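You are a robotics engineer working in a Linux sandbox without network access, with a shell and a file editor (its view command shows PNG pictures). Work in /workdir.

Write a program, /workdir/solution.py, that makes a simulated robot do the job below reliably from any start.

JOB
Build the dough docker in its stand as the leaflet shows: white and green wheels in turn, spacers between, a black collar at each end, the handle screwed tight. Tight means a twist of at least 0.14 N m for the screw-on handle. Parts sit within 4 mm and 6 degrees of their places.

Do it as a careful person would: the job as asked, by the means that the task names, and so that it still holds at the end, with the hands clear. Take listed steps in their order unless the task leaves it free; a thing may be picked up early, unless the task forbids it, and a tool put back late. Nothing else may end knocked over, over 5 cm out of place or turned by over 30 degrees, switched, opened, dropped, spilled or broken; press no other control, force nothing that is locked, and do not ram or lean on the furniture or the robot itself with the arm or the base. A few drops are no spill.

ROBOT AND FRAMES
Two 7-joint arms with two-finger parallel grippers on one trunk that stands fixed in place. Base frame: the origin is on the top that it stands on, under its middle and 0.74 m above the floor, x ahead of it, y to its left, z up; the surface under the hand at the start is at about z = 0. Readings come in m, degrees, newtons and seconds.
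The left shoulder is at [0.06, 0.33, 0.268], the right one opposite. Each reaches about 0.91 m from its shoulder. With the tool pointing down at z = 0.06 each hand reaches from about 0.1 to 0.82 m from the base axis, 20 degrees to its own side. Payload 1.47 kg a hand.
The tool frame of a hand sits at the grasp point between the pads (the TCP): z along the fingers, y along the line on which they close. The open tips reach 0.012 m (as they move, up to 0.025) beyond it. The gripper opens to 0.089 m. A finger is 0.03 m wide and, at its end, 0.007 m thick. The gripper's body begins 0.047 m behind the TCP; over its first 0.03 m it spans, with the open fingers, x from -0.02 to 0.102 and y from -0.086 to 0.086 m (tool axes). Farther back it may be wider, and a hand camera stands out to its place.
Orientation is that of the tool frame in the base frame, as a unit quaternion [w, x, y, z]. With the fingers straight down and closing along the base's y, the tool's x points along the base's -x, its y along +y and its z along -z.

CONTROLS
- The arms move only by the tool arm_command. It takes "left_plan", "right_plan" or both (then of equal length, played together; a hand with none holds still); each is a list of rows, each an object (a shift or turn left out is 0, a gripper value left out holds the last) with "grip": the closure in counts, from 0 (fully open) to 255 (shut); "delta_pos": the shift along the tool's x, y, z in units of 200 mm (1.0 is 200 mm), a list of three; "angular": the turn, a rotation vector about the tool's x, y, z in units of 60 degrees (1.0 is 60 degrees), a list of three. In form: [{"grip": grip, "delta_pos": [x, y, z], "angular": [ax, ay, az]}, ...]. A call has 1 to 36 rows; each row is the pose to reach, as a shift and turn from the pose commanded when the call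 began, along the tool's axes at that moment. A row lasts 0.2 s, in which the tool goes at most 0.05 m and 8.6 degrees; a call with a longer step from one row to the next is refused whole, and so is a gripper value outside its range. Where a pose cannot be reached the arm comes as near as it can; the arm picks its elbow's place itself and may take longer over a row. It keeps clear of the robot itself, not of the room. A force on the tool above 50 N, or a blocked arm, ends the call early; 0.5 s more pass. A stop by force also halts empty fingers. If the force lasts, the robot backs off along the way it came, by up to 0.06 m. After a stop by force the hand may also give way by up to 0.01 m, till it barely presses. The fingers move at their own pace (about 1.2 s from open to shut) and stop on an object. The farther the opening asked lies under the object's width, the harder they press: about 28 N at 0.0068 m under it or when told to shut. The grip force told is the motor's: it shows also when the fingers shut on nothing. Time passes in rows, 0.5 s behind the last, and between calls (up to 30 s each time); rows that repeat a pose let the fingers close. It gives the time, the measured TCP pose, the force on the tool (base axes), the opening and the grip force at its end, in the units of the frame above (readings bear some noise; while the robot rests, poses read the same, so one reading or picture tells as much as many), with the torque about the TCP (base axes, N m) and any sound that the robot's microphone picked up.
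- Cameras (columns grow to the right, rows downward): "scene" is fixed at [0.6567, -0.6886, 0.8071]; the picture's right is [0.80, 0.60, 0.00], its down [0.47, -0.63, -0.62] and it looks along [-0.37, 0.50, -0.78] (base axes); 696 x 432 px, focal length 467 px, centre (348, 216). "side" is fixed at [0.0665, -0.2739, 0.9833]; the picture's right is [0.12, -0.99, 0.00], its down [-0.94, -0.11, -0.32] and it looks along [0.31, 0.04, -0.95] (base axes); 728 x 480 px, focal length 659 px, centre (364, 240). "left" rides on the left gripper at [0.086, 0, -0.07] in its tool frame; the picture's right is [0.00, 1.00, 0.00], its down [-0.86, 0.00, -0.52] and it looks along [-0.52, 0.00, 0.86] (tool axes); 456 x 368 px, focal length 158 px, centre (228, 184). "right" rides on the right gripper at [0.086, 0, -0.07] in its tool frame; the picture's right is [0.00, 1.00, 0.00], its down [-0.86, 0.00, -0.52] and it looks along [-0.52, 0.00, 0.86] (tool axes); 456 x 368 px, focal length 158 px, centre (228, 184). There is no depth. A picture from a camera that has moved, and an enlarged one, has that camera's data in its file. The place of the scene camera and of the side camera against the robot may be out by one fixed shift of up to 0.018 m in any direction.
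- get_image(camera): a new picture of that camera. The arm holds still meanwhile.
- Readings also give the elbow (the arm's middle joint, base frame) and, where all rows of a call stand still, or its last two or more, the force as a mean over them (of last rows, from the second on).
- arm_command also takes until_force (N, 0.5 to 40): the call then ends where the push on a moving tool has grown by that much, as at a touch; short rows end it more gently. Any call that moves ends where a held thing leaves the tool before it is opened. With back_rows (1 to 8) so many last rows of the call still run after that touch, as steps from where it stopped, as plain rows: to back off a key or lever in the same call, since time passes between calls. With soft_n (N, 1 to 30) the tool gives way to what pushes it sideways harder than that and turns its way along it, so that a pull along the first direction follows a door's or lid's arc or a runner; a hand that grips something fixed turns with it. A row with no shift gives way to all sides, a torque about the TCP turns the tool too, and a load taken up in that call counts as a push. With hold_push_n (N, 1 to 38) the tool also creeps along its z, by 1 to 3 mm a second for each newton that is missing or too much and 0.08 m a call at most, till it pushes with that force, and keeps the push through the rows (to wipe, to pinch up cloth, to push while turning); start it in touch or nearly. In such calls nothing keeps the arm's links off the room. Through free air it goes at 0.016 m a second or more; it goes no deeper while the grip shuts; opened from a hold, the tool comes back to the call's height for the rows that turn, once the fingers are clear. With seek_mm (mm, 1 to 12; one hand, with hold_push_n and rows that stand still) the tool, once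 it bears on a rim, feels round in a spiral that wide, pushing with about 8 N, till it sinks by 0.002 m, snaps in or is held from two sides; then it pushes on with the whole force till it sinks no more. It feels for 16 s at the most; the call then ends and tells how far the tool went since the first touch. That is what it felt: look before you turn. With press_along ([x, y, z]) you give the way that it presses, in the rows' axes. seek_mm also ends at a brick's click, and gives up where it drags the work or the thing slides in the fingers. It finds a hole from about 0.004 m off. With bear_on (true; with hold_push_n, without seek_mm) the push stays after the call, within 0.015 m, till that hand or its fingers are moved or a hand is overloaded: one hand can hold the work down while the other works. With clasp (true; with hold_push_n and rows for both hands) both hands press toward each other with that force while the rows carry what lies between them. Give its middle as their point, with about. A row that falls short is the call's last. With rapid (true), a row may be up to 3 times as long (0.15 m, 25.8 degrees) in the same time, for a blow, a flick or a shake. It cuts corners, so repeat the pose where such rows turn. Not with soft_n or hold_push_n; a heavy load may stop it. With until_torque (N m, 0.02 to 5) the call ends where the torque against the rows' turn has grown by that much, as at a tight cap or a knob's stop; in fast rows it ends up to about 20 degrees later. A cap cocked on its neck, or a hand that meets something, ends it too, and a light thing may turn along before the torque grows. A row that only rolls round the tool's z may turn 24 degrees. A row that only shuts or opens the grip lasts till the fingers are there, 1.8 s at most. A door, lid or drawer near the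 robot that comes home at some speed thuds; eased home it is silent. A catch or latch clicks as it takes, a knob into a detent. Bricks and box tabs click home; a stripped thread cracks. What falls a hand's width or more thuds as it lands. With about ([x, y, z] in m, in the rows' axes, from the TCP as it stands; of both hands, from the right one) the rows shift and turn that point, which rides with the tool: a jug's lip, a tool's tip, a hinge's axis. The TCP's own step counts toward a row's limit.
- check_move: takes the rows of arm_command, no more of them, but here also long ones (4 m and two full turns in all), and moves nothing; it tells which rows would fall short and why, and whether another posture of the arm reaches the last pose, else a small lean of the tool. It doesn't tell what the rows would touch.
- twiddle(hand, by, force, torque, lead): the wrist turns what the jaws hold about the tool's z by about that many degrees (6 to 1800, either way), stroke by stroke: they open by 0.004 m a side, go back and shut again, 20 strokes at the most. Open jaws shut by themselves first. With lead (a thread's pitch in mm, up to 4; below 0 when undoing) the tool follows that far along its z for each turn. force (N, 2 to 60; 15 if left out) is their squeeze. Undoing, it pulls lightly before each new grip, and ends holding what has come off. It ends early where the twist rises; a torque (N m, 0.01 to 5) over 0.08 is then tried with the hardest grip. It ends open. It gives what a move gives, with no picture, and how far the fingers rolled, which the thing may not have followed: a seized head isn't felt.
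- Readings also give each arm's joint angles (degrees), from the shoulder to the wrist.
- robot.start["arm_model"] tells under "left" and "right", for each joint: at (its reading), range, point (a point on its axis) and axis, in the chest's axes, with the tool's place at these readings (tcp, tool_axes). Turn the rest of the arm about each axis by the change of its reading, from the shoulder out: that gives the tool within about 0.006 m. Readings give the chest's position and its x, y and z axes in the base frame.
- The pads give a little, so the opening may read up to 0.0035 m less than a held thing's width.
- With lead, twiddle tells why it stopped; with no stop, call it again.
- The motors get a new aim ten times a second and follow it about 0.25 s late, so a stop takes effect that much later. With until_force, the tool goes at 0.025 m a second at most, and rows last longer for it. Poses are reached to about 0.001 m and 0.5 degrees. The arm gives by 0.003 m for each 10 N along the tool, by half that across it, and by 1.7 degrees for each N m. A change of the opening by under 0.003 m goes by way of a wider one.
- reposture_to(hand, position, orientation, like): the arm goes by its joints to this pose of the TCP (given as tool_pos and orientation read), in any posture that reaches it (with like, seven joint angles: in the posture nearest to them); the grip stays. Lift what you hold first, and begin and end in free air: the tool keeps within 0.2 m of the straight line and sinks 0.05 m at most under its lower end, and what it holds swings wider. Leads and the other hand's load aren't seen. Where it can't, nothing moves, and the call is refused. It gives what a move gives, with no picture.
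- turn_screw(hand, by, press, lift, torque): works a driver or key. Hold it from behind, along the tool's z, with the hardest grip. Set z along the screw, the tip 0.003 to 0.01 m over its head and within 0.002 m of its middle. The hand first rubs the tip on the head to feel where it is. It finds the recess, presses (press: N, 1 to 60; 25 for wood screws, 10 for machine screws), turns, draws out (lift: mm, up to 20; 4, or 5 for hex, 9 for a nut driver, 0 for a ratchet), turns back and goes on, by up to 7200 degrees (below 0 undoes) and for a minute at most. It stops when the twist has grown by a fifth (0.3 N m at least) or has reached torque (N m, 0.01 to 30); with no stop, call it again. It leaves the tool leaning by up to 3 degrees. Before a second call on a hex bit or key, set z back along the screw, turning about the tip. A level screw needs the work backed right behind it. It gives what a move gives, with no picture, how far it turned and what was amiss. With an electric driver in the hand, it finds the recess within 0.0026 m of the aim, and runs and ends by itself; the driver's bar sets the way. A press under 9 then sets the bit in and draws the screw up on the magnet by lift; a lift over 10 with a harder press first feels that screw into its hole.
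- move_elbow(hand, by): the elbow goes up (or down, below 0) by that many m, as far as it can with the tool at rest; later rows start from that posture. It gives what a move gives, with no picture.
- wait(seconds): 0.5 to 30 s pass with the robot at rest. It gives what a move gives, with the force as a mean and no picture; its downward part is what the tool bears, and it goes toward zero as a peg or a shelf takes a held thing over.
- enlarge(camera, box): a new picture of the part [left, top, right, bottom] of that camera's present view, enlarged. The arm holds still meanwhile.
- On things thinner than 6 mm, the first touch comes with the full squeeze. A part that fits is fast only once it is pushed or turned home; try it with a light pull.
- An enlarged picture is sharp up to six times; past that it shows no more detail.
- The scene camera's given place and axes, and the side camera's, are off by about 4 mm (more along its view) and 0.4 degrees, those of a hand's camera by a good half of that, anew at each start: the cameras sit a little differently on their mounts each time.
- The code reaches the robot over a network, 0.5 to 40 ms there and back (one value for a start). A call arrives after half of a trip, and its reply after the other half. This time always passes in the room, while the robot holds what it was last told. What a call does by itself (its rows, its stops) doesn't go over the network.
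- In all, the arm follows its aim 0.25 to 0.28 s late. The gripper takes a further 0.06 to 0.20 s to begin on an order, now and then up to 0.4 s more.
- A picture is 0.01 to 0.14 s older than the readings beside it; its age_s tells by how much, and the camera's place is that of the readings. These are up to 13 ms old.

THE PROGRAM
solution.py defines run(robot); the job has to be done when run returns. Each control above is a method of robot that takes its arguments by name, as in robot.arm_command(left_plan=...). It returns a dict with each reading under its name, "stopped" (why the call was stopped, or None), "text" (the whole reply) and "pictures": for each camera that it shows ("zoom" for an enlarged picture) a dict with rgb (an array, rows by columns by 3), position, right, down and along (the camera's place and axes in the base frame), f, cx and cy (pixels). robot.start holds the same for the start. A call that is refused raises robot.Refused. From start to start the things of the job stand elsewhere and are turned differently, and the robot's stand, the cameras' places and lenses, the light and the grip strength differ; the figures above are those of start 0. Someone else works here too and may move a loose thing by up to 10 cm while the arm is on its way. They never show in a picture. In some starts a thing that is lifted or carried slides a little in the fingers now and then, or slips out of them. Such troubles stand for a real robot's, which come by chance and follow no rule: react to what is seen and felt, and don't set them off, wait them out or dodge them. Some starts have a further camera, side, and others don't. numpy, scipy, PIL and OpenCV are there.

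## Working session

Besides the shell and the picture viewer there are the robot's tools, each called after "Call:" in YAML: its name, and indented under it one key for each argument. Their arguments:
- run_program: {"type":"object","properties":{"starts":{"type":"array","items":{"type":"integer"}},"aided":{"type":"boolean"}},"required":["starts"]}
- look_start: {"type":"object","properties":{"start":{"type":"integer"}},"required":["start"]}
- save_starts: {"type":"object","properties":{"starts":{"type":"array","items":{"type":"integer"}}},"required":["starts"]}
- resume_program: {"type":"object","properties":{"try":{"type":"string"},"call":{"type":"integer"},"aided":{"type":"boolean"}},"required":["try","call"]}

Start 0 reads:
t: 0.0
left_tool_pos: [0.3162, -0.0527, 0.3822]
left_orientation: [0.0, -0.001, 1.0, 0.0]
left_contact_force: [0.6, -0.3, 1.1]
left_torque: [0.01, -0.02, -0.01]
left_opening: 0.0886
left_finger_force: 0.0
left_joint angles: [55.2, -2.5, 1.0, 94.5, 0.0, 88.1, -123.8]
left_elbow: [0.0818, 0.2974, 0.5629]
right_tool_pos: [0.316, -0.4631, 0.2998]
right_orientation: [0.0, -0.001, 1.0, 0.0]
right_contact_force: [-0.4, 0.0, -1.1]
right_torque: [0.0, -0.01, -0.04]
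right_opening: 0.0891
right_finger_force: 0.1
right_joint angles: [-55.8, -41.1, 20.4, 137.7, 13.4, 81.8, 137.9]
right_elbow: [-0.0098, -0.1896, 0.5194]
chest position: [-0.0, -0.0, 0.2682]
chest axes: [[1.0, 0.0004, 0.0], [-0.0004, 1.0, 0.0], [0.0, 0.0, 1.0]]
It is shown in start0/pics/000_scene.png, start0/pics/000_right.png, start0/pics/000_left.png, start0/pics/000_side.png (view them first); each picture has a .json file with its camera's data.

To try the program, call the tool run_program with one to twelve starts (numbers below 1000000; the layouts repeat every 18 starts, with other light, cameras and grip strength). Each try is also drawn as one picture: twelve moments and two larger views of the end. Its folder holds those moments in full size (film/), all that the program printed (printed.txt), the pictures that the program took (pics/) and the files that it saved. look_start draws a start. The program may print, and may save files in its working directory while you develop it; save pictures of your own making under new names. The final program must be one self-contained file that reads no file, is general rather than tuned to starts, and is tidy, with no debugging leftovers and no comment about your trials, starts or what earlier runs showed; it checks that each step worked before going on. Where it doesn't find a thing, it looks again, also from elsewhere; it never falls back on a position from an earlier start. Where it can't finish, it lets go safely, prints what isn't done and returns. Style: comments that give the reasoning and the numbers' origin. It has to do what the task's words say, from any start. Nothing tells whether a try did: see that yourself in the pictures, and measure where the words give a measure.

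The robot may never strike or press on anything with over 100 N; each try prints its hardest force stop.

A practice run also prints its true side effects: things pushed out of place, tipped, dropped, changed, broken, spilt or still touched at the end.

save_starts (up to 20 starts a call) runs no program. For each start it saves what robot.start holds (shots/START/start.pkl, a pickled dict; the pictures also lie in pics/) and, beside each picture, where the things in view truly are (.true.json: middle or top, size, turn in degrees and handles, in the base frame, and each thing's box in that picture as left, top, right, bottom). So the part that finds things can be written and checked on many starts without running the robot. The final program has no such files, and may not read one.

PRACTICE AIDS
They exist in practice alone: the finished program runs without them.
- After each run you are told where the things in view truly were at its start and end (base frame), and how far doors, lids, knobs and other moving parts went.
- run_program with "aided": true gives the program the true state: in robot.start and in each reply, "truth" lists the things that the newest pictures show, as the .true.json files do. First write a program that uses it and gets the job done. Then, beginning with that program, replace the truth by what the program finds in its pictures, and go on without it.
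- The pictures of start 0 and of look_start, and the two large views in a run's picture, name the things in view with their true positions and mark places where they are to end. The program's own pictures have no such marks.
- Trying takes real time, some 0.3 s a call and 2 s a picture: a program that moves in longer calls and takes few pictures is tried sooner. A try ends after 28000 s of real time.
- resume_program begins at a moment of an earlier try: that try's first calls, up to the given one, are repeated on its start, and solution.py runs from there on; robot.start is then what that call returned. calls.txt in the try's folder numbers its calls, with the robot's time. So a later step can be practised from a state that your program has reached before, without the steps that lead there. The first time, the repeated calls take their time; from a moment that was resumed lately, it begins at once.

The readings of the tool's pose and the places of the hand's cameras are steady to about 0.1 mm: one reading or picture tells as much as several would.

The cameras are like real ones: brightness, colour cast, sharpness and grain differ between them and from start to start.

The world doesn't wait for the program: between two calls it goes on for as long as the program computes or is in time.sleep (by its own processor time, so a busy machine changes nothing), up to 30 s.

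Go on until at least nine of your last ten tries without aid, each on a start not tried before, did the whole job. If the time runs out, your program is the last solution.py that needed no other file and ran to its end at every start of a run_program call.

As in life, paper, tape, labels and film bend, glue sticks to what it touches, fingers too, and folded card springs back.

```bash
cd /workdir; ls -laR . | head -50; cat start0/pics/*.json; nproc; python3 -V
```

```text
.:
total 16
drwxr-xr-x  4 agent agent 4096 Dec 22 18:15 .
drwxr-xr-x 22 root  root  4096 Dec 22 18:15 ..
drwxr-xr-x  2 agent agent 4096 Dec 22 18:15 pics
drwxr-xr-x  3 agent agent 4096 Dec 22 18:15 start0

./pics:
total 8
drwxr-xr-x 2 agent agent 4096 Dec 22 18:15 .
drwxr-xr-x 4 agent agent 4096 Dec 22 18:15 ..

./start0:
total 12
drwxr-xr-x 3 agent agent 4096 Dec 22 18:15 .
drwxr-xr-x 4 agent agent 4096 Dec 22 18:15 ..
drwxr-xr-x 2 agent agent 4096 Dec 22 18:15 pics

./start0/pics:
total 1412
drwxr-xr-x 2 agent agent   4096 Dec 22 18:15 .
drwxr-xr-x 3 agent agent   4096 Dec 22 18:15 ..
-rw-r--r-- 1 agent agent    196 Jan  1  1970 000_left.json
-rw-r--r-- 1 agent agent 252217 Jan  1  1970 000_left.png
-rw-r--r-- 1 agent agent    196 Jan  1  1970 000_right.json
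-rw-r--r-- 1 agent agent 247666 Jan  1  1970 000_right.png
-rw-r--r-- 1 agent agent    198 Jan  1  1970 000_scene.json
-rw-r--r-- 1 agent agent 440734 Jan  1  1970 000_scene.png
-rw-r--r-- 1 agent agent    199 Jan  1  1970 000_side.json
-rw-r--r-- 1 agent agent 472784 Jan  1  1970 000_side.png
{"position": [0.2302, -0.0521, 0.4525], "right": [-0.0015, 1.0, 0.0013], "down": [0.8562, 0.0007, 0.5167], "along": [0.5167, 0.0019, -0.8562], "f": 158.0, "cx": 228.0, "cy": 184.0, "age_s": 0.019}{"position": [0.2302, -0.4626, 0.3704], "right": [-0.0014, 1.0, 0.0018], "down": [0.8563, 0.0003, 0.5165], "along": [0.5165, 0.0023, -0.8563], "f": 158.0, "cx": 228.0, "cy": 184.0, "age_s": 0.044}{"position": [0.6567, -0.6886, 0.8071], "right": [0.8015, 0.5979, 0.0], "down": [0.4683, -0.6277, -0.6219], "along": [-0.3719, 0.4985, -0.7831], "f": 467.1, "cx": 348.0, "cy": 216.0, "age_s": 0.061}{"position": [0.0665, -0.2739, 0.9833], "right": [0.1165, -0.9932, 0.0], "down": [-0.9424, -0.1106, -0.3156], "along": [0.3134, 0.0368, -0.9489], "f": 659.4, "cx": 364.0, "cy": 240.0, "age_s": 0.073}2
Python 3.13.15
```

View /workdir/start0/pics/000_scene.png

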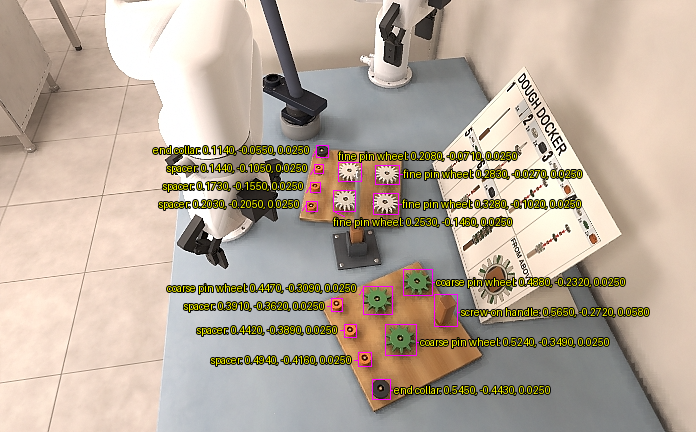

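View /workdir/start0/pics/000_side.png

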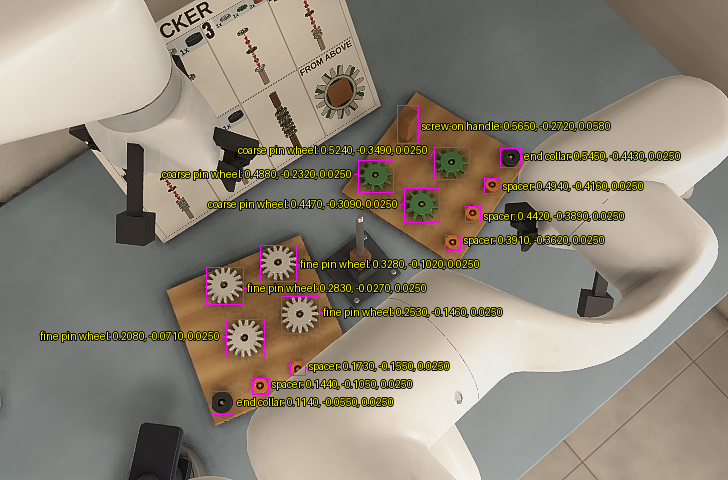

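View /workdir/start0/pics/000_left.png

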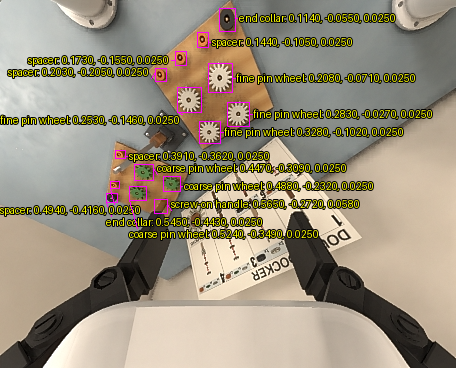

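View /workdir/start0/pics/000_right.png

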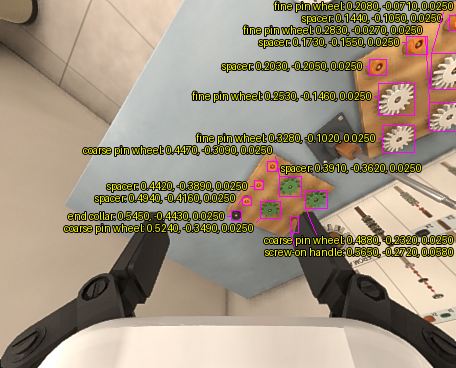

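Call:
save_starts:
  starts: [0,1,2,3,4,5,6,7,8,9,10,11,12,13,14,15,16,17]

```text
shots/0: start.pkl, pics/000_scene.true.json, pics/000_right.true.json, pics/000_left.true.json, pics/000_side.true.json
shots/1: start.pkl, pics/000_scene.true.json, pics/000_right.true.json, pics/000_left.true.json, pics/000_side.true.json
shots/2: start.pkl, pics/000_scene.true.json, pics/000_right.true.json, pics/000_left.true.json, pics/000_side.true.json
shots/3: start.pkl, pics/000_scene.true.json, pics/000_right.true.json, pics/000_left.true.json, pics/000_side.true.json
shots/4: start.pkl, pics/000_scene.true.json, pics/000_right.true.json, pics/000_left.true.json, pics/000_side.true.json
shots/5: start.pkl, pics/000_scene.true.json, pics/000_right.true.json, pics/000_left.true.json, pics/000_side.true.json
shots/6: start.pkl, pics/000_scene.true.json, pics/000_right.true.json, pics/000_left.true.json, pics/000_side.true.json
shots/7: start.pkl, pics/000_scene.true.json, pics/000_right.true.json, pics/000_left.true.json, pics/000_side.true.json
shots/8: start.pkl, pics/000_scene.true.json, pics/000_right.true.json, pics/000_left.true.json, pics/000_side.true.json
shots/9: start.pkl, pics/000_scene.true.json, pics/000_right.true.json, pics/000_left.true.json, pics/000_side.true.json
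shots/10: start.pkl, pics/000_scene.true.json, pics/000_right.true.json, pics/000_left.true.json, pics/000_side.true.json
shots/11: start.pkl, pics/000_scene.true.json, pics/000_right.true.json, pics/000_left.true.json, pics/000_side.true.json
shots/12: start.pkl, pics/000_scene.true.json, pics/000_right.true.json, pics/000_left.true.json, pics/000_side.true.json
shots/13: start.pkl, pics/000_scene.true.json, pics/000_right.true.json, pics/000_left.true.json, pics/000_side.true.json
shots/14: start.pkl, pics/000_scene.true.json, pics/000_right.true.json, pics/000_left.true.json, pics/000_side.true.json
shots/15: start.pkl, pics/000_scene.true.json, pics/000_right.true.json, pics/000_left.true.json, pics/000_side.true.json
shots/16: start.pkl, pics/000_scene.true.json, pics/000_right.true.json, pics/000_left.true.json, pics/000_side.true.json
shots/17: start.pkl, pics/000_scene.true.json, pics/000_right.true.json, pics/000_left.true.json, pics/000_side.true.json
```

```bash
cd /workdir; ls -R shots | head -40; cat shots/0/pics/*scene*.true.json
```

```text
shots:
0
1
10
11
12
13
14
15
16
17
2
3
4
5
6
7
8
9

shots/0:
pics
start.pkl

shots/0/pics:
000_left.json
000_left.png
000_left.true.json
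000_right.json
000_right.png
000_right.true.json
000_scene.json
000_scene.png
000_scene.true.json
000_side.json
000_side.png
000_side.true.json

shots/1:
pics
{"time_s": 0.0, "things": [{"name": "end collar", "centre": [0.545, -0.443, 0.025], "size": [0.03, 0.03, 0.01], "yaw": -28.0, "tilt": 0, "foot_top_z": [0.02, 0.03], "box": [372, 379, 390, 399]}, {"name": "fine pin wheel", "centre": [0.283, -0.027, 0.025], "size": [0.055, 0.055, 0.01], "yaw": -52.0, "tilt": 0, "foot_top_z": [0.02, 0.03], "box": [375, 165, 399, 184]}, {"name": "spacer", "centre": [0.494, -0.416, 0.025], "size": [0.022, 0.022, 0.009], "yaw": -14.0, "tilt": 0, "foot_top_z": [0.02, 0.029], "box": [358, 352, 371, 366]}, {"name": "coarse pin wheel", "centre": [0.488, -0.232, 0.025], "size": [0.055, 0.053, 0.01], "yaw": -7.0, "tilt": 0, "foot_top_z": [0.02, 0.03], "box": [403, 269, 432, 295]}, {"name": "spacer", "centre": [0.442, -0.389, 0.025], "size": [0.022, 0.022, 0.009], "yaw": 0.0, "tilt": 0, "foot_top_z": [0.02, 0.029], "box": [344, 324, 356, 337]}, {"name": "fine pin wheel", "centre": [0.328, -0.102, 0.025], "size": [0.055, 0.055, 0.01], "yaw": -24.0, "tilt": 0, "foot_top_z": [0.02, 0.03], "box": [373, 193, 398, 214]}, {"name": "spacer", "centre": [0.391, -0.362, 0.025], "size": [0.022, 0.022, 0.009], "yaw": 14.0, "tilt": 0, "foot_top_z": [0.02, 0.029], "box": [331, 298, 342, 311]}, {"name": "coarse pin wheel", "centre": [0.524, -0.349, 0.025], "size": [0.055, 0.053, 0.01], "yaw": 21.0, "tilt": 0, "foot_top_z": [0.02, 0.03], "box": [385, 324, 416, 355]}, {"name": "spacer", "centre": [0.144, -0.105, 0.025], "size": [0.022, 0.022, 0.009], "yaw": -3.0, "tilt": 0, "foot_top_z": [0.02, 0.029], "box": [314, 164, 323, 173]}, {"name": "fine pin wheel", "centre": [0.208, -0.071, 0.025], "size": [0.055, 0.055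, 0.01], "yaw": 4.0, "tilt": 0, "foot_top_z": [0.02, 0.03], "box": [338, 162, 361, 181]}, {"name": "spacer", "centre": [0.173, -0.155, 0.025], "size": [0.022, 0.022, 0.009], "yaw": 11.0, "tilt": 0, "foot_top_z": [0.02, 0.029], "box": [310, 182, 320, 192]}, {"name": "coarse pin wheel", "centre": [0.447, -0.309, 0.025], "size": [0.055, 0.053, 0.01], "yaw": 49.0, "tilt": 0, "foot_top_z": [0.02, 0.03], "box": [363, 286, 392, 314]}, {"name": "spacer", "centre": [0.203, -0.205, 0.025], "size": [0.022, 0.022, 0.009], "yaw": 25.0, "tilt": 0, "foot_top_z": [0.02, 0.029], "box": [306, 201, 317, 211]}, {"name": "fine pin wheel", "centre": [0.253, -0.146, 0.025], "size": [0.055, 0.055, 0.01], "yaw": 32.0, "tilt": 0, "foot_top_z": [0.02, 0.03], "box": [333, 190, 355, 211]}, {"name": "end collar", "centre": [0.114, -0.055, 0.025], "size": [0.03, 0.03, 0.01], "yaw": 39.0, "tilt": 0, "foot_top_z": [0.02, 0.03], "box": [316, 145, 328, 157]}, {"name": "screw-on handle", "centre": [0.565, -0.272, 0.058], "size": [0.024, 0.024, 0.075], "yaw": -28.0, "tilt": 0, "foot_top_z": [0.02, 0.095], "box": [434, 294, 457, 326]}]}
```

```bash
cd /workdir; mkdir -p tmp; cat > tmp/montage.py <<'E'
import pickle, numpy as np, cv2
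from PIL import Image
for cam in ['scene','side']:
  for part in range(2):
    ims=[]
    for s in range(part*9,part*9+9):
        d=pickle.load(open(f'shots/{s}/start.pkl','rb'))
        im=d['pictures'][cam]['rgb'] if cam in d['pictures'] else np.zeros((432,696,3),np.uint8)
        im=cv2.resize(im,(660,420)); cv2.putText(im,str(s),(5,25),0,0.8,(255,0,0),2)
        ims.append(im)
    Image.fromarray(np.vstack([np.hstack(ims[i*3:i*3+3]) for i in range(3)])).save(f'tmp/m_{cam}{part}.png')
d=pickle.load(open('shots/0/start.pkl','rb'))
for k,v in d.items():
    if k!='pictures': print(k,':',v)
for s in range(18):
    d=pickle.load(open(f'shots/{s}/start.pkl','rb'))
    print(s,{k:(v['rgb'].shape,v['f'],np.round(v['position'],2).tolist()) for k,v in d['pictures'].items() if k in('scene','side')}, d['pictures']['left']['f'], d['left_tool_pos'],d['right_tool_pos'],d['chest position'])
E
python3 tmp/montage.py
```

```text
stopped : None
text : t: 0.0
left_tool_pos: [0.3162, -0.0527, 0.3822]
left_orientation: [0.0, -0.001, 1.0, 0.0]
left_contact_force: [0.6, -0.3, 1.1]
left_torque: [0.01, -0.02, -0.01]
left_opening: 0.0886
left_finger_force: 0.0
left_joint angles: [55.2, -2.5, 1.0, 94.5, 0.0, 88.1, -123.8]
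left_elbow: [0.0818, 0.2974, 0.5629]
right_tool_pos: [0.316, -0.4631, 0.2998]
right_orientation: [0.0, -0.001, 1.0, 0.0]
right_contact_force: [-0.4, 0.0, -1.1]
right_torque: [0.0, -0.01, -0.04]
right_opening: 0.0891
right_finger_force: 0.1
right_joint angles: [-55.8, -41.1, 20.4, 137.7, 13.4, 81.8, 137.9]
right_elbow: [-0.0098, -0.1896, 0.5194]
chest position: [-0.0, -0.0, 0.2682]
chest axes: [[1.0, 0.0004, 0.0], [-0.0004, 1.0, 0.0], [0.0, 0.0, 1.0]]
t : 0.0
left_tool_pos : [0.3162, -0.0527, 0.3822]
left_orientation : [0.0, -0.001, 1.0, 0.0]
left_contact_force : [0.6, -0.3, 1.1]
left_torque : [0.01, -0.02, -0.01]
left_opening : 0.0886
left_finger_force : 0.0
left_joint angles : [55.2, -2.5, 1.0, 94.5, 0.0, 88.1, -123.8]
left_elbow : [0.0818, 0.2974, 0.5629]
right_tool_pos : [0.316, -0.4631, 0.2998]
right_orientation : [0.0, -0.001, 1.0, 0.0]
right_contact_force : [-0.4, 0.0, -1.1]
right_torque : [0.0, -0.01, -0.04]
right_opening : 0.0891
right_finger_force : 0.1
right_joint angles : [-55.8, -41.1, 20.4, 137.7, 13.4, 81.8, 137.9]
right_elbow : [-0.0098, -0.1896, 0.5194]
chest position : [-0.0, -0.0, 0.2682]
chest axes : [[1.0, 0.0004, 0.0], [-0.0004, 1.0, 0.0], [0.0, 0.0, 1.0]]
arm_model : {'left': {'at': [55.16, -2.52, 1.02, 94.46, 0.04, 88.05, -123.79], 'range': [[-175.0, 175.0], [-116.0, 118.0], [-175.0, 175.0], [-3.0, 181.0], [-175.0, 175.0], [-95.0, 178.0], [-175.0, 175.0]], 'point': [[0.06, 0.33, 0.0], [0.06, 0.33, 0.0], [0.0526, 0.3406, 0.2928], [0.0818, 0.297, 0.2951], [0.2737, 0.0104, 0.3609], [0.2737, 0.0104, 0.3609], [0.316, -0.0528, 0.2639]], 'axis': [[0.0, 0.0, -1.0], [0.8208, 0.5713, 0.0], [0.0251, -0.0361, -0.999], [0.8308, 0.5565, 0.0008], [-0.5562, 0.8303, 0.0339], [0.8308, 0.5565, 0.0], [-0.0001, 0.0, 1.0]], 'slides': [False, False, False, False, False,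 False, False], 'tcp': [0.3161, -0.0528, 0.1141], 'tool_axes': [[-1.0, -0.0005, -0.0001], [-0.0005, 1.0, 0.0], [0.0001, 0.0, -1.0]]}, 'right': {'at': [-55.76, -41.06, 20.38, 137.71, 13.37, 81.76, 137.9], 'range': [[-175.0, 175.0], [-116.0, 118.0], [-175.0, 175.0], [-3.0, 181.0], [-175.0, 175.0], [-95.0, 178.0], [-175.0, 175.0]], 'point': [[0.06, -0.33, 0.0], [0.06, -0.33, 0.0], [-0.0483, -0.1709, 0.221], [-0.0123, -0.1913, 0.2533], [0.2594, -0.4123, 0.2788], [0.2594, -0.4123, 0.2788], [0.3158, -0.4632, 0.1818]], 'axis': [[0.0, 0.0, 1.0], [0.8267, 0.5626, 0.0], [-0.3696, 0.543, 0.754], [0.6272, 0.7445, -0.2287], [0.7347, -0.6631, -0.1435], [0.67, 0.7423, 0.0002], [0.0, 0.0002, -1.0]], 'slides': [False, False, False, False, False, False, False], 'tcp': [0.3158, -0.4632, 0.032], 'tool_axes': [[-1.0, -0.0005, 0.0], [-0.0005, 1.0, 0.0002], [0.0, 0.0002, -1.0]]}}
0 {'scene': ((432, 696, 3), 467.1, [0.66, -0.69, 0.81]), 'side': ((480, 728, 3), 659.4, [0.07, -0.27, 0.98])} 158.0 [0.3162, -0.0527, 0.3822] [0.316, -0.4631, 0.2998] [-0.0, -0.0, 0.2682]
1 {'scene': ((432, 696, 3), 593.5, [-0.4, 0.32, 0.92]), 'side': ((480, 728, 3), 654.9, [0.22, -0.36, 1.02])} 158.0 [0.3181, -0.0366, 0.405] [0.3796, -0.4785, 0.2981] [-0.0001, -0.0001, 0.268]
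2 {'scene': ((432, 696, 3), 533.0, [-0.22, -0.17, 0.74]), 'side': ((480, 728, 3), 659.4, [0.2, 0.22, 1.04])} 158.0 [0.4459, 0.4095, 0.3083] [0.4935, -0.0306, 0.3134] [-0.0, 0.0002, 0.268]
3 {'scene': ((432, 696, 3), 593.5, [0.66, 1.17, 0.87]), 'side': ((480, 728, 3), 548.7, [0.55, 0.31, 1.03])} 158.0 [0.3689, 0.3863, 0.3216] [0.3194, 0.025, 0.383] [-0.0, 0.0, 0.268]
4 {'scene': ((432, 696, 3), 523.4, [0.34, 0.61, 0.74]), 'side': ((480, 728, 3), 505.9, [-0.04, 0.08, 1.03])} 158.0 [0.4619, -0.0299, 0.3321] [0.3673, -0.3699, 0.3671] [-0.0001, -0.0, 0.2677]
5 {'scene': ((432, 696, 3), 513.5, [0.23, -0.98, 0.69]), 'side': ((480, 728, 3), 658.8, [0.08, -0.04, 0.99])} 158.0 [0.3143, -0.0623, 0.3965] [0.3671, -0.525, 0.3282] [-0.0, 0.0002, 0.2679]
6 {'scene': ((432, 696, 3), 540.3, [0.26, -1.07, 0.65]), 'side': ((480, 728, 3), 562.9, [0.17, 0.01, 1.05])} 158.0 [0.4984, -0.0093, 0.3263] [0.4235, -0.5116, 0.3537] [0.0002, 0.0, 0.2679]
7 {'scene': ((432, 696, 3), 492.6, [0.47, -0.91, 0.86]), 'side': ((480, 728, 3), 659.4, [0.34, -0.41, 1.47])} 158.0 [0.3898, -0.0373, 0.3187] [0.338, -0.3846, 0.4014] [0.0001, 0.0001, 0.268]
8 {'scene': ((432, 696, 3), 527.4, [0.39, -1.01, 0.69]), 'side': ((480, 728, 3), 554.0, [0.53, -0.2, 1.03])} 158.0 [0.3186, -0.0344, 0.3681] [0.4059, -0.5058, 0.3528] [-0.0001, -0.0001, 0.2679]
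9 {'scene': ((432, 696, 3), 554.6, [-0.26, -0.14, 0.73]), 'side': ((480, 728, 3), 659.4, [-0.16, 0.17, 1.28])} 158.0 [0.3985, 0.2354, 0.3016] [0.3731, -0.1187, 0.339] [0.0, -0.0001, 0.2679]
10 {'scene': ((432, 696, 3), 593.5, [0.49, 0.94, 1.06]), 'side': ((480, 728, 3), 483.0, [0.08, 0.2, 0.98])} 158.0 [0.3997, 0.2334, 0.3739] [0.3853, -0.0698, 0.3132] [0.0, -0.0001, 0.2679]
11 {'scene': ((432, 696, 3), 593.5, [0.57, 1.08, 0.93]), 'side': ((480, 728, 3), 518.3, [-0.0, 0.18, 0.98])} 158.0 [0.3667, 0.2823, 0.3627] [0.384, -0.0759, 0.3344] [-0.0, -0.0001, 0.268]
12 {'scene': ((432, 696, 3), 485.7, [0.78, -0.57, 0.78]), 'side': ((480, 728, 3), 509.3, [0.21, -0.39, 1.02])} 158.0 [0.319, -0.0294, 0.4021] [0.4366, -0.4714, 0.3593] [0.0, -0.0001, 0.268]
13 {'scene': ((432, 696, 3), 498.0, [-0.19, 0.14, 0.75]), 'side': ((480, 728, 3), 513.2, [0.36, -0.59, 0.99])} 158.0 [0.3907, -0.0243, 0.3611] [0.3759, -0.5188, 0.3144] [0.0001, -0.0, 0.268]
14 {'scene': ((432, 696, 3), 546.3, [-0.24, 0.2, 0.91]), 'side': ((480, 728, 3), 659.4, [0.13, 0.0, 1.38])} 158.0 [0.3589, 0.2923, 0.322] [0.4627, 0.0021, 0.3722] [0.0001, 0.0, 0.2681]
15 {'scene': ((432, 696, 3), 570.0, [0.95, -0.39, 0.74]), 'side': ((480, 728, 3), 617.6, [0.41, -1.07, 0.51])} 158.0 [0.4623, -0.0236, 0.3021] [0.4117, -0.4911, 0.3249] [0.0001, -0.0001, 0.2678]
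16 {'scene': ((432, 696, 3), 527.5, [0.19, -1.01, 0.63]), 'side': ((480, 728, 3), 619.7, [0.42, -0.34, 1.02])} 158.0 [0.3873, -0.0577, 0.3151] [0.3795, -0.5408, 0.3086] [-0.0, 0.0, 0.268]
17 {'scene': ((432, 696, 3), 593.5, [0.38, 1.07, 0.71]), 'side': ((480, 728, 3), 564.2, [0.04, -0.25, 0.86])} 158.0 [0.0683, 0.7303, 0.3486] [0.4628, 0.0179, 0.301] [0.0001, -0.0001, 0.2679]
```

View /workdir/tmp/m_scene0.png

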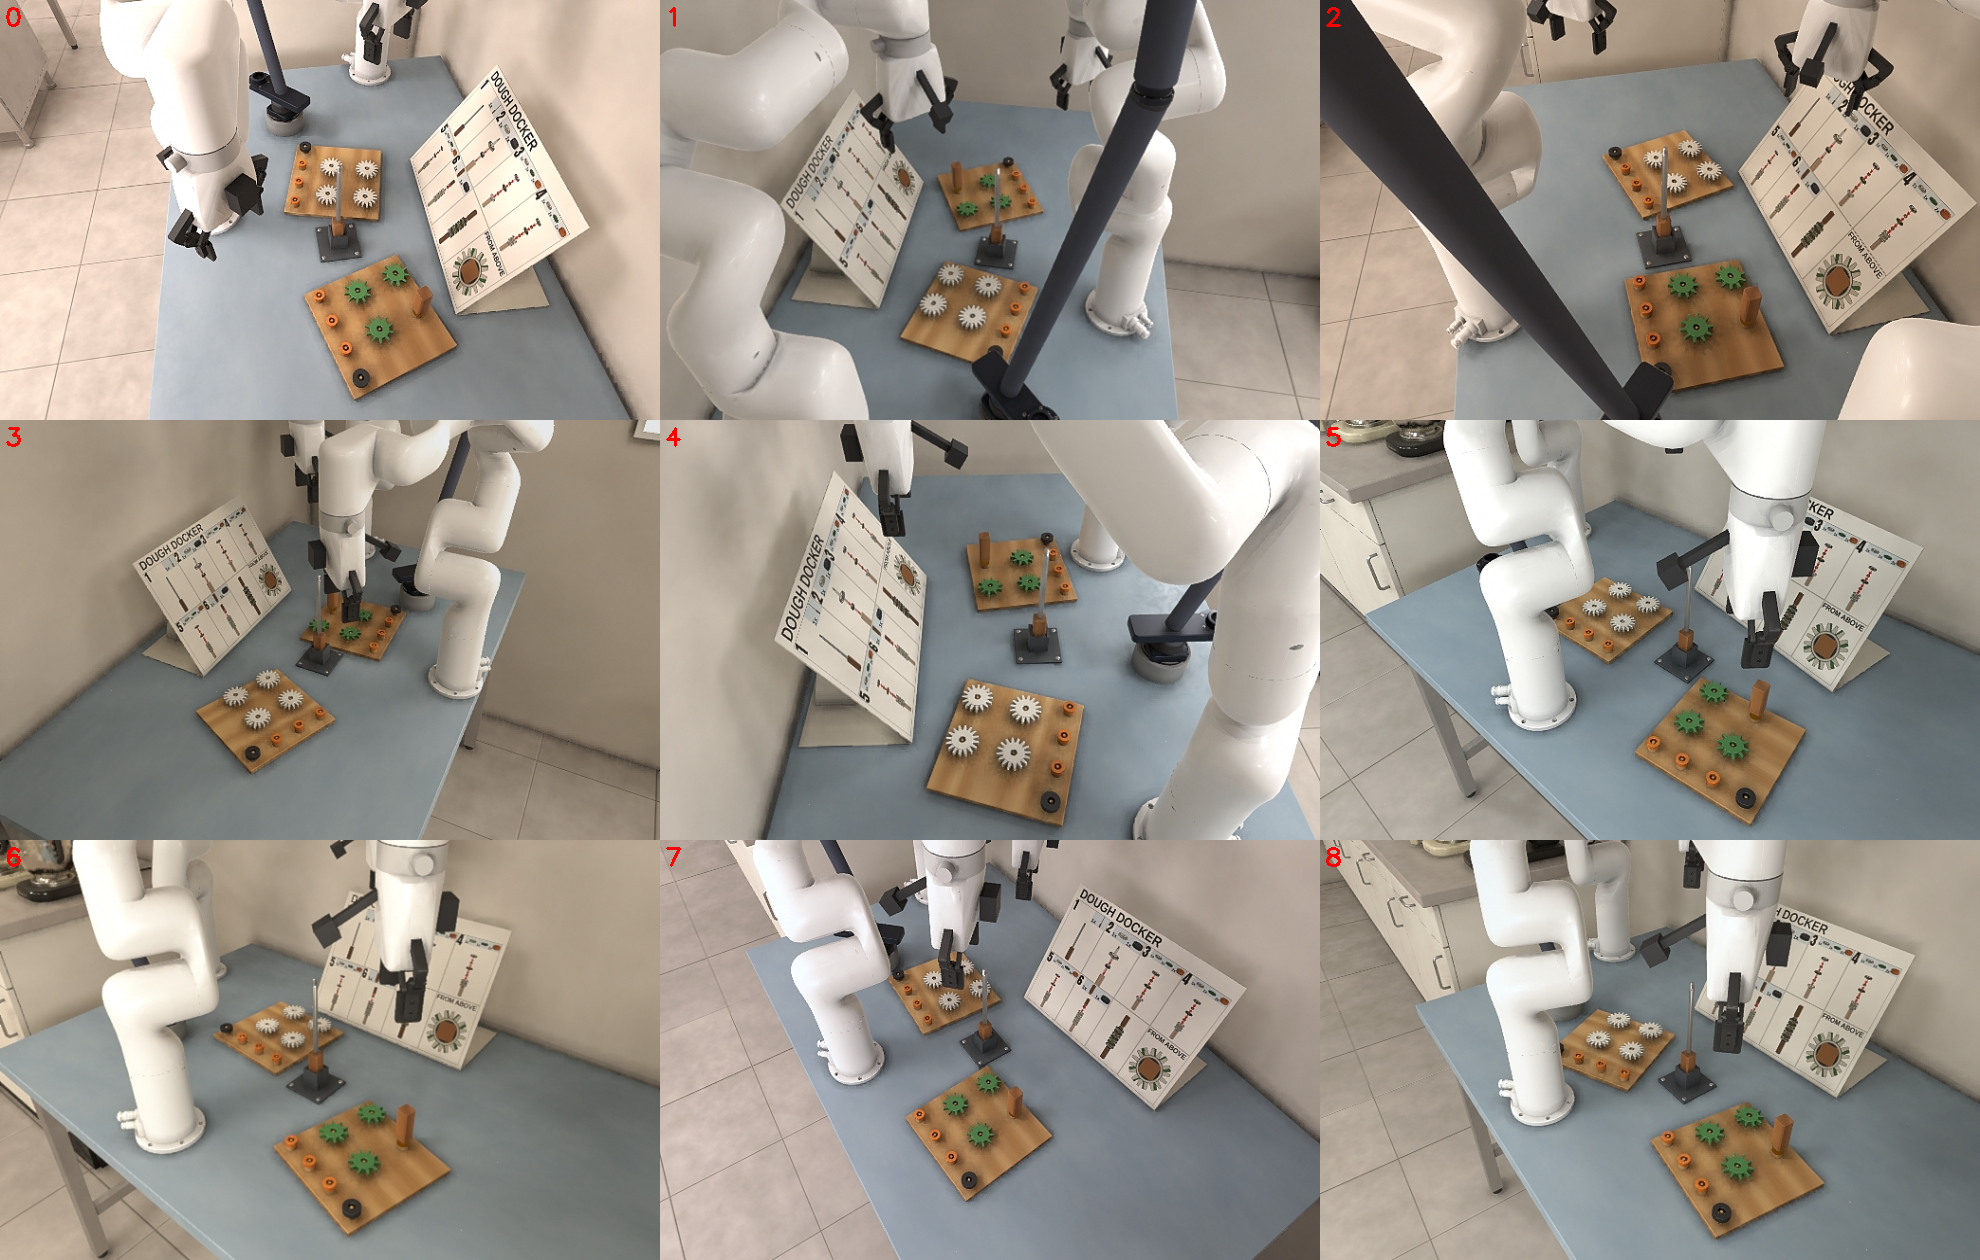

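View /workdir/tmp/m_scene1.png

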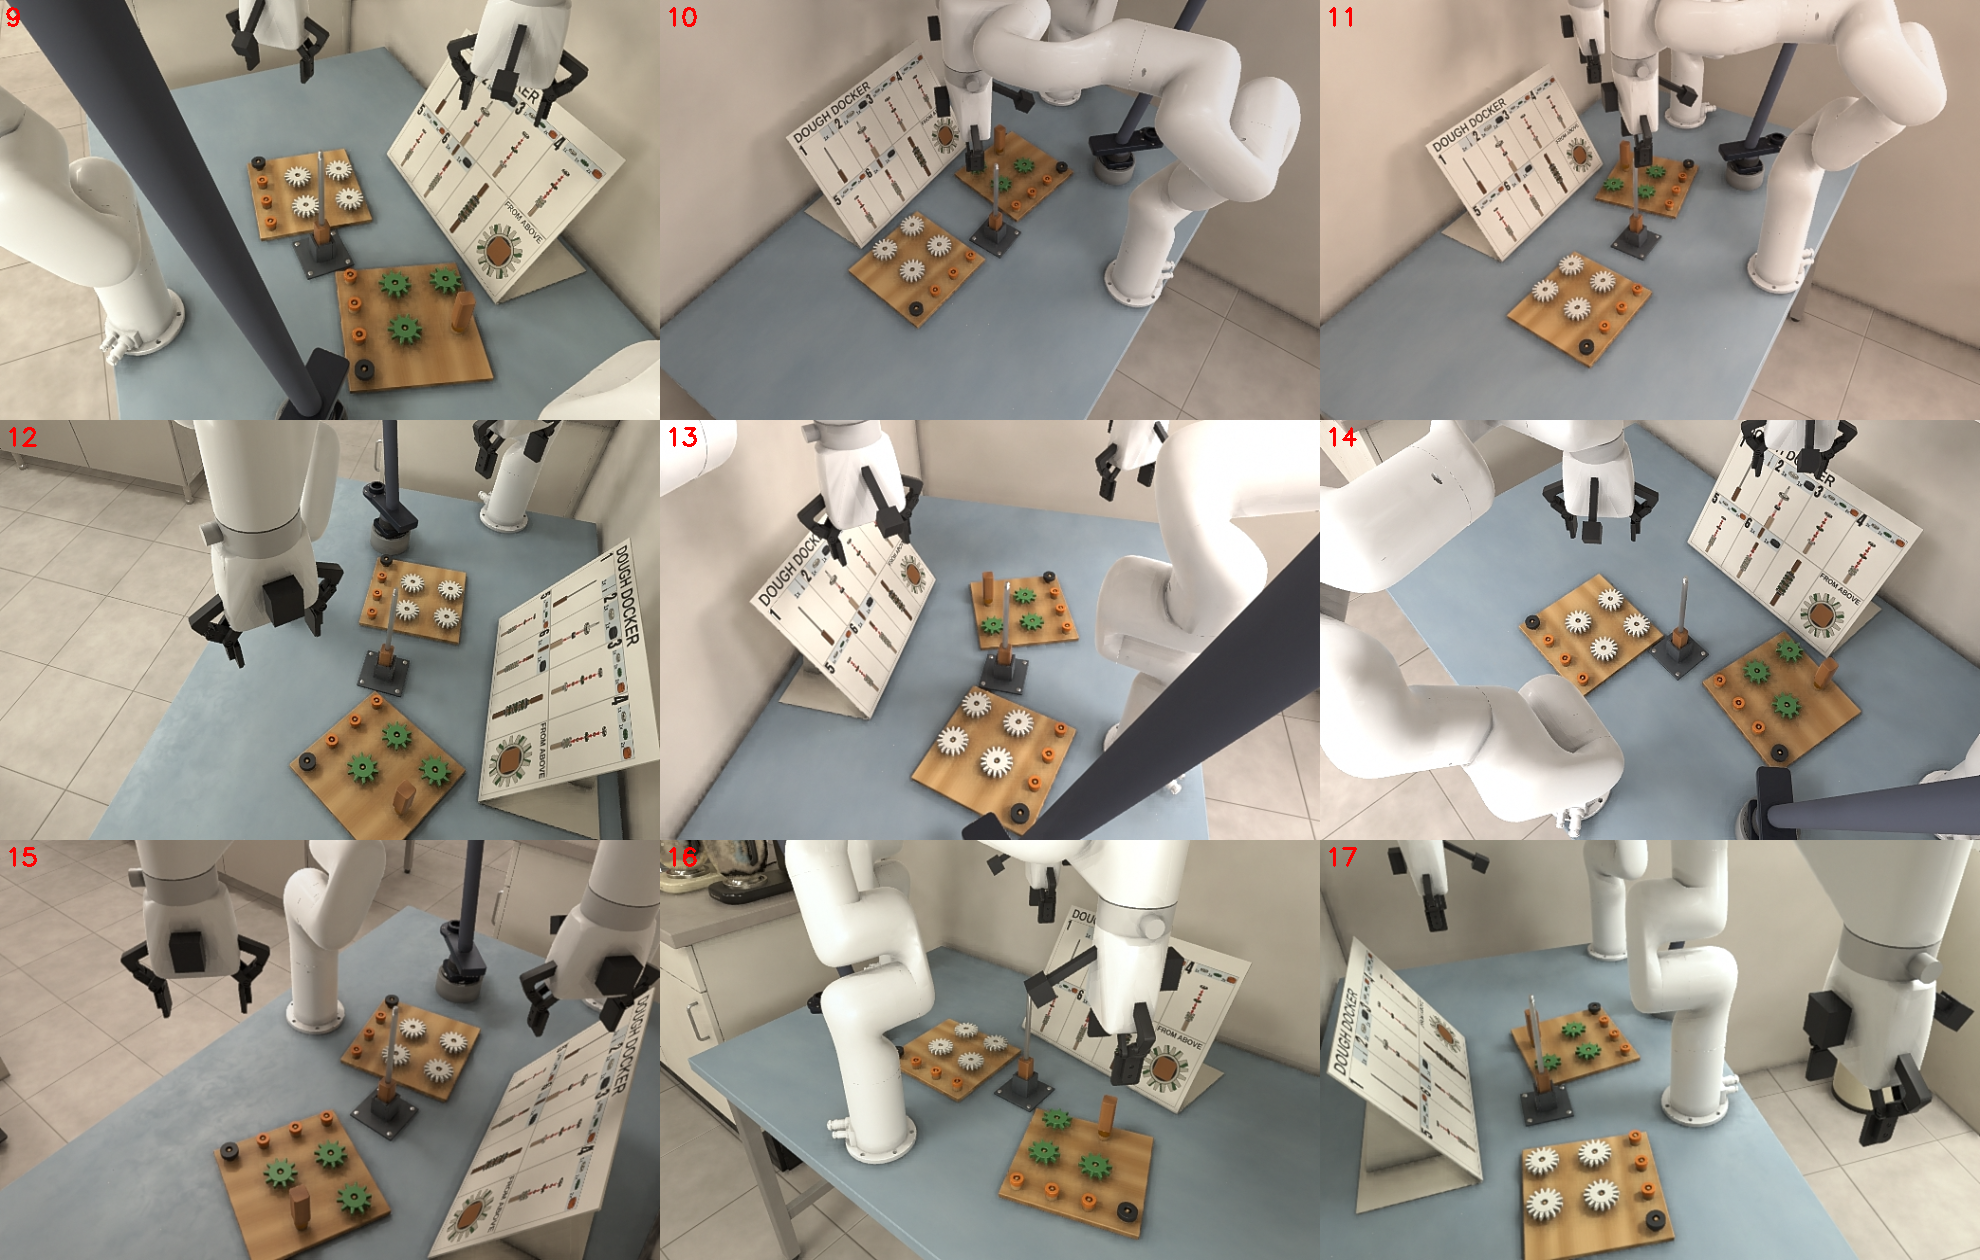

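```bash
cd /workdir; cat > tmp/tr.py <<'E'
import json,glob,numpy as np
for s in range(18):
    T={}
    for f in glob.glob(f'shots/{s}/pics/*.true.json'):
        for t in json.load(open(f))['things']:
            T[(t['name'],tuple(t.get('centre',t.get('top',[0,0,0]))))]=t
    print(s,len(T))
    for n in sorted(set(k[0] for k in T)):
        print('   ',n,[ (k[1][:2],T[k]['yaw']) for k in T if k[0]==n])
E
python3 tmp/tr.py | head -60
cat > solution.py <<'E'
def run(robot):
    print(robot.start.get('truth'))
    for cam,box in [('scene',[420,60,630,330]),('side',[230,0,390,140]),('side',[320,190,410,310]),('scene',[310,150,400,280]),('scene',[320,260,490,420]),('side',[160,230,350,430]),('side',[340,90,530,260])]:
        r=robot.enlarge(camera=cam,box=box)
        print(r['text']); print({k:(v if k!='rgb' else v.shape) for k,v in r['pictures']['zoom'].items()})
E
```

```text
0 16
    coarse pin wheel [((0.488, -0.232), -7.0), ((0.524, -0.349), 21.0), ((0.447, -0.309), 49.0)]
    end collar [((0.545, -0.443), -28.0), ((0.114, -0.055), 39.0)]
    fine pin wheel [((0.283, -0.027), -52.0), ((0.328, -0.102), -24.0), ((0.208, -0.071), 4.0), ((0.253, -0.146), 32.0)]
    screw-on handle [((0.565, -0.272), -28.0)]
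    spacer [((0.494, -0.416), -14.0), ((0.442, -0.389), 0.0), ((0.391, -0.362), 14.0), ((0.144, -0.105), -3.0), ((0.173, -0.155), 11.0), ((0.203, -0.205), 25.0)]
1 16
    coarse pin wheel [((0.482, -0.241), 3.0), ((0.538, -0.35), 31.0), ((0.455, -0.324), 59.0)]
    end collar [((0.575, -0.439), -18.0), ((0.111, -0.055), 41.0)]
    fine pin wheel [((0.279, -0.02), -50.0), ((0.326, -0.093), -22.0), ((0.206, -0.068), 6.0), ((0.253, -0.141), 34.0)]
    screw-on handle [((0.564, -0.268), -18.0)]
    spacer [((0.52, -0.421), -4.0), ((0.465, -0.404), 10.0), ((0.409, -0.386), 24.0), ((0.142, -0.104), -1.0), ((0.174, -0.153), 13.0), ((0.206, -0.201), 27.0)]
2 16
    coarse pin wheel [((0.327, 0.008), -114.0), ((0.204, 0.008), -86.0), ((0.266, 0.07), -58.0)]
    end collar [((0.108, 0.016), -135.0), ((0.5, 0.384), -23.0)]
    fine pin wheel [((0.605, 0.247), -114.0), ((0.559, 0.173), -86.0), ((0.53, 0.293), -58.0), ((0.485, 0.218), -30.0)]
    screw-on handle [((0.265, -0.054), -135.0)]
    spacer [((0.15, 0.057), -121.0), ((0.191, 0.098), -107.0), ((0.232, 0.139), -93.0), ((0.47, 0.334), -65.0), ((0.44, 0.284), -51.0), ((0.41, 0.235), -37.0)]
3 16
    coarse pin wheel [((0.306, 0.049), -111.0), ((0.183, 0.044), -83.0), ((0.242, 0.108), -55.0)]
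    end collar [((0.087, 0.047), -132.0), ((0.562, 0.412), -61.0)]
    fine pin wheel [((0.563, 0.241), -152.0), ((0.482, 0.209), -124.0), ((0.531, 0.322), -96.0), ((0.45, 0.29), -68.0)]
    screw-on handle [((0.247, -0.015), -132.0)]
    spacer [((0.126, 0.09), -118.0), ((0.166, 0.133), -104.0), ((0.205, 0.175), -90.0), ((0.508, 0.391), -103.0), ((0.454, 0.37), -89.0), ((0.4, 0.349), -75.0)]
4 16
    coarse pin wheel [((0.32, -0.198), -62.0), ((0.243, -0.295), -34.0), ((0.233, -0.208), -6.0)]
    end collar [((0.178, -0.365), -83.0), ((0.242, 0.278), -9.0)]
    fine pin wheel [((0.377, 0.171), -100.0), ((0.351, 0.088), -72.0), ((0.294, 0.197), -44.0), ((0.268, 0.114), -16.0)]
    screw-on handle [((0.33, -0.285), -83.0)]
    spacer [((0.171, -0.307), -69.0), ((0.165, -0.25), -55.0), ((0.158, -0.192), -41.0), ((0.225, 0.222), -51.0), ((0.208, 0.167), -37.0), ((0.19, 0.112), -23.0)]
5 16
    coarse pin wheel [((0.383, -0.336), -18.0), ((0.397, -0.458), 10.0), ((0.329, -0.404), 38.0)]
    end collar [((0.399, -0.554), -39.0), ((0.054, -0.078), 56.0)]
    fine pin wheel [((0.207, -0.001), -35.0), ((0.272, -0.06), -7.0), ((0.149, -0.066), 21.0), ((0.213, -0.124), 49.0)]
    screw-on handle [((0.451, -0.391), -39.0)]
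    spacer [((0.354, -0.518), -25.0), ((0.309, -0.482), -11.0), ((0.263, -0.445), 3.0), ((0.097, -0.117), 14.0), ((0.14, -0.156), 28.0), ((0.182, -0.195), 42.0)]
6 16
    coarse pin wheel [((0.433, -0.353), -40.0), ((0.399, -0.471), -12.0), ((0.357, -0.396), 16.0)]
    end collar [((0.365, -0.561), -61.0), ((0.146, -0.023), 49.0)]
    fine pin wheel [((0.307, 0.035), -42.0), ((0.365, -0.03), -14.0), ((0.242, -0.022), 14.0), ((0.299, -0.087), 42.0)]
    screw-on handle [((0.475, -0.429), -61.0)]
    spacer [((0.337, -0.511), -47.0), ((0.309, -0.46), -33.0), ((0.281, -0.409), -19.0), ((0.184, -0.067), 7.0), ((0.222, -0.111), 21.0), ((0.26, -0.154), 35.0)]
7 16
    coarse pin wheel [((0.371, -0.341), -20.0), ((0.38, -0.463), 8.0), ((0.314, -0.407), 36.0)]
    end collar [((0.379, -0.559), -41.0), ((0.074, -0.064), 50.0)]
    fine pin wheel [((0.235, -0.003), -41.0), ((0.293, -0.067), -13.0), ((0.17, -0.061), 15.0), ((0.228, -0.126), 43.0)]
    screw-on handle [((0.437, -0.398), -41.0)]
    spacer [((0.335, -0.521), -27.0), ((0.292, -0.483), -13.0), ((0.248, -0.445), 1.0), ((0.113, -0.107), 8.0), ((0.152, -0.15), 22.0), ((0.191, -0.193), 36.0)]
8 16
    coarse pin wheel [((0.466, -0.327), -33.0), ((0.448, -0.449), -5.0), ((0.396, -0.379), 23.0)]
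    end collar [((0.425, -0.542), -54.0), ((0.046, -0.184), 78.0)]
    fine pin wheel [((0.157, -0.054), -13.0), ((0.239, -0.083), 15.0), ((0.128, -0.136), 43.0), ((0.21, -0.165), 71.0)]
    screw-on handle [((0.518, -0.398), -54.0)]
    spacer [((0.391, -0.495), -40.0), ((0.357, -0.449), -26.0), ((0.323, -0.402), -12.0), ((0.1, -0.204), 36.0), ((0.155, -0.223), 50.0), ((0.21, -0.243), 64.0)]
9 16
    coarse pin wheel [((0.318, -0.104), -130.0), ((0.2, -0.069), -102.0), ((0.276, -0.027), -74.0)]
    end collar [((0.11, -0.035), -151.0), ((0.458, 0.337), -45.0)]
    fine pin wheel [((0.504, 0.171), -136.0), ((0.434, 0.12), -108.0), ((0.452, 0.241), -80.0), ((0.382, 0.189), -52.0)]
    screw-on handle [((0.242, -0.146), -151.0)]
    spacer [((0.161, -0.007), -137.0), ((0.212, 0.021), -123.0), ((0.263, 0.049), -109.0), ((0.412, 0.302), -87.0), ((0.365, 0.268), -73.0), ((0.318, 0.233), -59.0)]Exception ignored on flushing sys.stdout:
BrokenPipeError: [Errno 32] Broken pipe
```

Call:
run_program:
  starts: [0]
  aided: true

```text
start 0: the program ran to its end; ended at 0 s after 7 calls; force stops 0; side effects: none; picture: runs/002_start0/film.png
truly, at the start (base frame, m): end collar middle [0.545, -0.443, 0.025], turned -28.0 degrees; fine pin wheel middle [0.283, -0.027, 0.025], turned -52.0 degrees; spacer middle [0.494, -0.416, 0.025], turned -14.0 degrees; coarse pin wheel middle [0.488, -0.232, 0.025], turned -7.0 degrees; spacer middle [0.442, -0.389, 0.025], turned 0.0 degrees; fine pin wheel middle [0.328, -0.102, 0.025], turned -24.0 degrees; spacer middle [0.391, -0.362, 0.025], turned 14.0 degrees; coarse pin wheel middle [0.524, -0.349, 0.025], turned 21.0 degrees; spacer middle [0.144, -0.105, 0.025], turned -3.0 degrees; fine pin wheel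 middle [0.208, -0.071, 0.025], turned 4.0 degrees; spacer middle [0.173, -0.155, 0.025], turned 11.0 degrees; coarse pin wheel middle [0.447, -0.309, 0.025], turned 49.0 degrees; spacer middle [0.203, -0.205, 0.025], turned 25.0 degrees; fine pin wheel middle [0.253, -0.146, 0.025], turned 32.0 degrees; end collar middle [0.114, -0.055, 0.025], turned 39.0 degrees; screw-on handle middle [0.565, -0.272, 0.058], turned -28.0 degrees
truly, at the end (base frame, m): end collar middle [0.545, -0.443, 0.025], turned -28.0 degrees; fine pin wheel middle [0.283, -0.027, 0.025], turned -52.0 degrees; spacer middle [0.494, -0.416, 0.025], turned -14.0 degrees; coarse pin wheel middle [0.488, -0.232, 0.025], turned -7.0 degrees; spacer middle [0.442, -0.389, 0.025], turned 0.0 degrees; fine pin wheel middle [0.328, -0.102, 0.025], turned -24.0 degrees; spacer middle [0.391, -0.362, 0.025], turned 14.0 degrees; coarse pin wheel middle [0.524, -0.349, 0.025], turned 21.0 degrees; spacer middle [0.144, -0.105, 0.025], turned -3.0 degrees; fine pin wheel middle [0.208, -0.071, 0.025], turned 4.0 degrees; spacer middle [0.173, -0.155, 0.025], turned 11.0 degrees; coarse pin wheel middle [0.447, -0.309, 0.025], turned 49.0 degrees; spacer middle [0.203, -0.205, 0.025], turned 25.0 degrees; fine pin wheel middle [0.253, -0.146, 0.025], turned 32.0 degrees; end collar middle [0.114, -0.055, 0.025], turned 39.0 degrees; screw-on handle middle [0.565, -0.272, 0.058], turned -28.0 degrees
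 'size': [0.055, 0.055, 0.01], 'yaw': 32.0, 'tilt': 0, 'foot_top_z': [0.02, 0.03]}, {'name': 'end collar', 'centre': [0.114, -0.055, 0.025], 'size': [0.03, 0.03, 0.01], 'yaw': 39.0, 'tilt': 0, 'foot_top_z': [0.02, 0.03]}, {'name': 'screw-on handle', 'centre': [0.565, -0.272, 0.058], 'size': [0.024, 0.024, 0.075], 'yaw': -28.0, 'tilt': 0, 'foot_top_z': [0.02, 0.095]}]
1.60 times; it has an f, cx and cy of its own
{'position': array([ 0.6567, -0.6886,  0.8071]), 'right': array([0.8015, 0.5979, 0.    ]), 'down': array([ 0.4683, -0.6277, -0.6219]), 'along': array([-0.3719,  0.4985, -0.7831]), 'f': 747.3, 'cx': 139.2, 'cy': 249.6, 'age_s': 0.044, 'rgb': (432, 696, 3)}
3.43 times; it has an f, cx and cy of its own
{'position': array([ 0.0665, -0.2739,  0.9833]), 'right': array([ 0.1165, -0.9932,  0.    ]), 'down': array([-0.9424, -0.1106, -0.3156]), 'along': array([ 0.3134,  0.0368, -0.9489]), 'f': 2260.8, 'cx': 549.1, 'cy': 822.9, 'age_s': 0.107, 'rgb': (480, 728, 3)}
4.00 times; it has an f, cx and cy of its own
{'position': array([ 0.0665, -0.2739,  0.9833]), 'right': array([ 0.1165, -0.9932,  0.    ]), 'down': array([-0.9424, -0.1106, -0.3156]), 'along': array([ 0.3134,  0.0368, -0.9489]), 'f': 2637.6, 'cx': 360.0, 'cy': 200.0, 'age_s': 0.1, 'rgb': (480, 728, 3)}
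3.32 times; it has an f, cx and cy of its own
{'position': array([ 0.6567, -0.6886,  0.8071]), 'right': array([0.8015, 0.5979, 0.    ]), 'down': array([ 0.4683, -0.6277, -0.6219]), 'along': array([-0.3719,  0.4985, -0.7831]), 'f': 1552.2, 'cx': 324.7, 'cy': 219.3, 'age_s': 0.071, 'rgb': (432, 696, 3)}
2.70 times; it has an f, cx and cy of its own
{'position': array([ 0.6567, -0.6886,  0.8071]), 'right': array([0.8015, 0.5979, 0.    ]), 'down': array([ 0.4683, -0.6277, -0.6219]), 'along': array([-0.3719,  0.4985, -0.7831]), 'f': 1261.1, 'cx': 194.1, 'cy': -118.8, 'age_s': 0.055, 'rgb': (432, 696, 3)}
2.40 times; it has an f, cx and cy of its own
{'position': array([ 0.0665, -0.2739,  0.9833]), 'right': array([ 0.1165, -0.9932,  0.    ]), 'down': array([-0.9424, -0.1106, -0.3156]), 'along': array([ 0.3134,  0.0368, -0.9489]), 'f': 1582.5, 'cx': 625.6, 'cy': 24.0, 'age_s': 0.051, 'rgb': (480, 728, 3)}
2.82 times; it has an f, cx and cy of its own
{'position': array([ 0.0665, -0.2739,  0.9833]), 'right': array([ 0.1165, -0.9932,  0.    ]), 'down': array([-0.9424, -0.1106, -0.3156]), 'along': array([ 0.3134,  0.0368, -0.9489]), 'f': 1861.8, 'cx': 163.5, 'cy': 423.5, 'age_s': 0.044, 'rgb': (480, 728, 3)}
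```

```bash
cd /workdir; ls -R runs/002_start0 | head -60; cat runs/002_start0/calls.txt
```

```text
runs/002_start0:
calls.txt
film
film.png
pics
printed.txt
solution.py

runs/002_start0/film:
00_0s.png
01_0s.png
02_0s.png
03_0s.png
04_0s.png
05_0s.png
06_0s.png
07_0s.png
08_0s.png
09_0s.png
10_0s.png
11_0s.png

runs/002_start0/pics:
000_left.json
000_left.png
000_right.json
000_right.png
000_scene.json
000_scene.png
000_side.json
000_side.png
001_zoom.json
001_zoom.png
002_zoom.json
002_zoom.png
003_zoom.json
003_zoom.png
004_zoom.json
004_zoom.png
005_zoom.json
005_zoom.png
006_zoom.json
006_zoom.png
007_zoom.json
007_zoom.png
1 0.1 s enlarge
2 0.1 s enlarge
3 0.2 s enlarge
4 0.2 s enlarge
5 0.3 s enlarge
6 0.3 s enlarge
7 0.4 s enlarge
```

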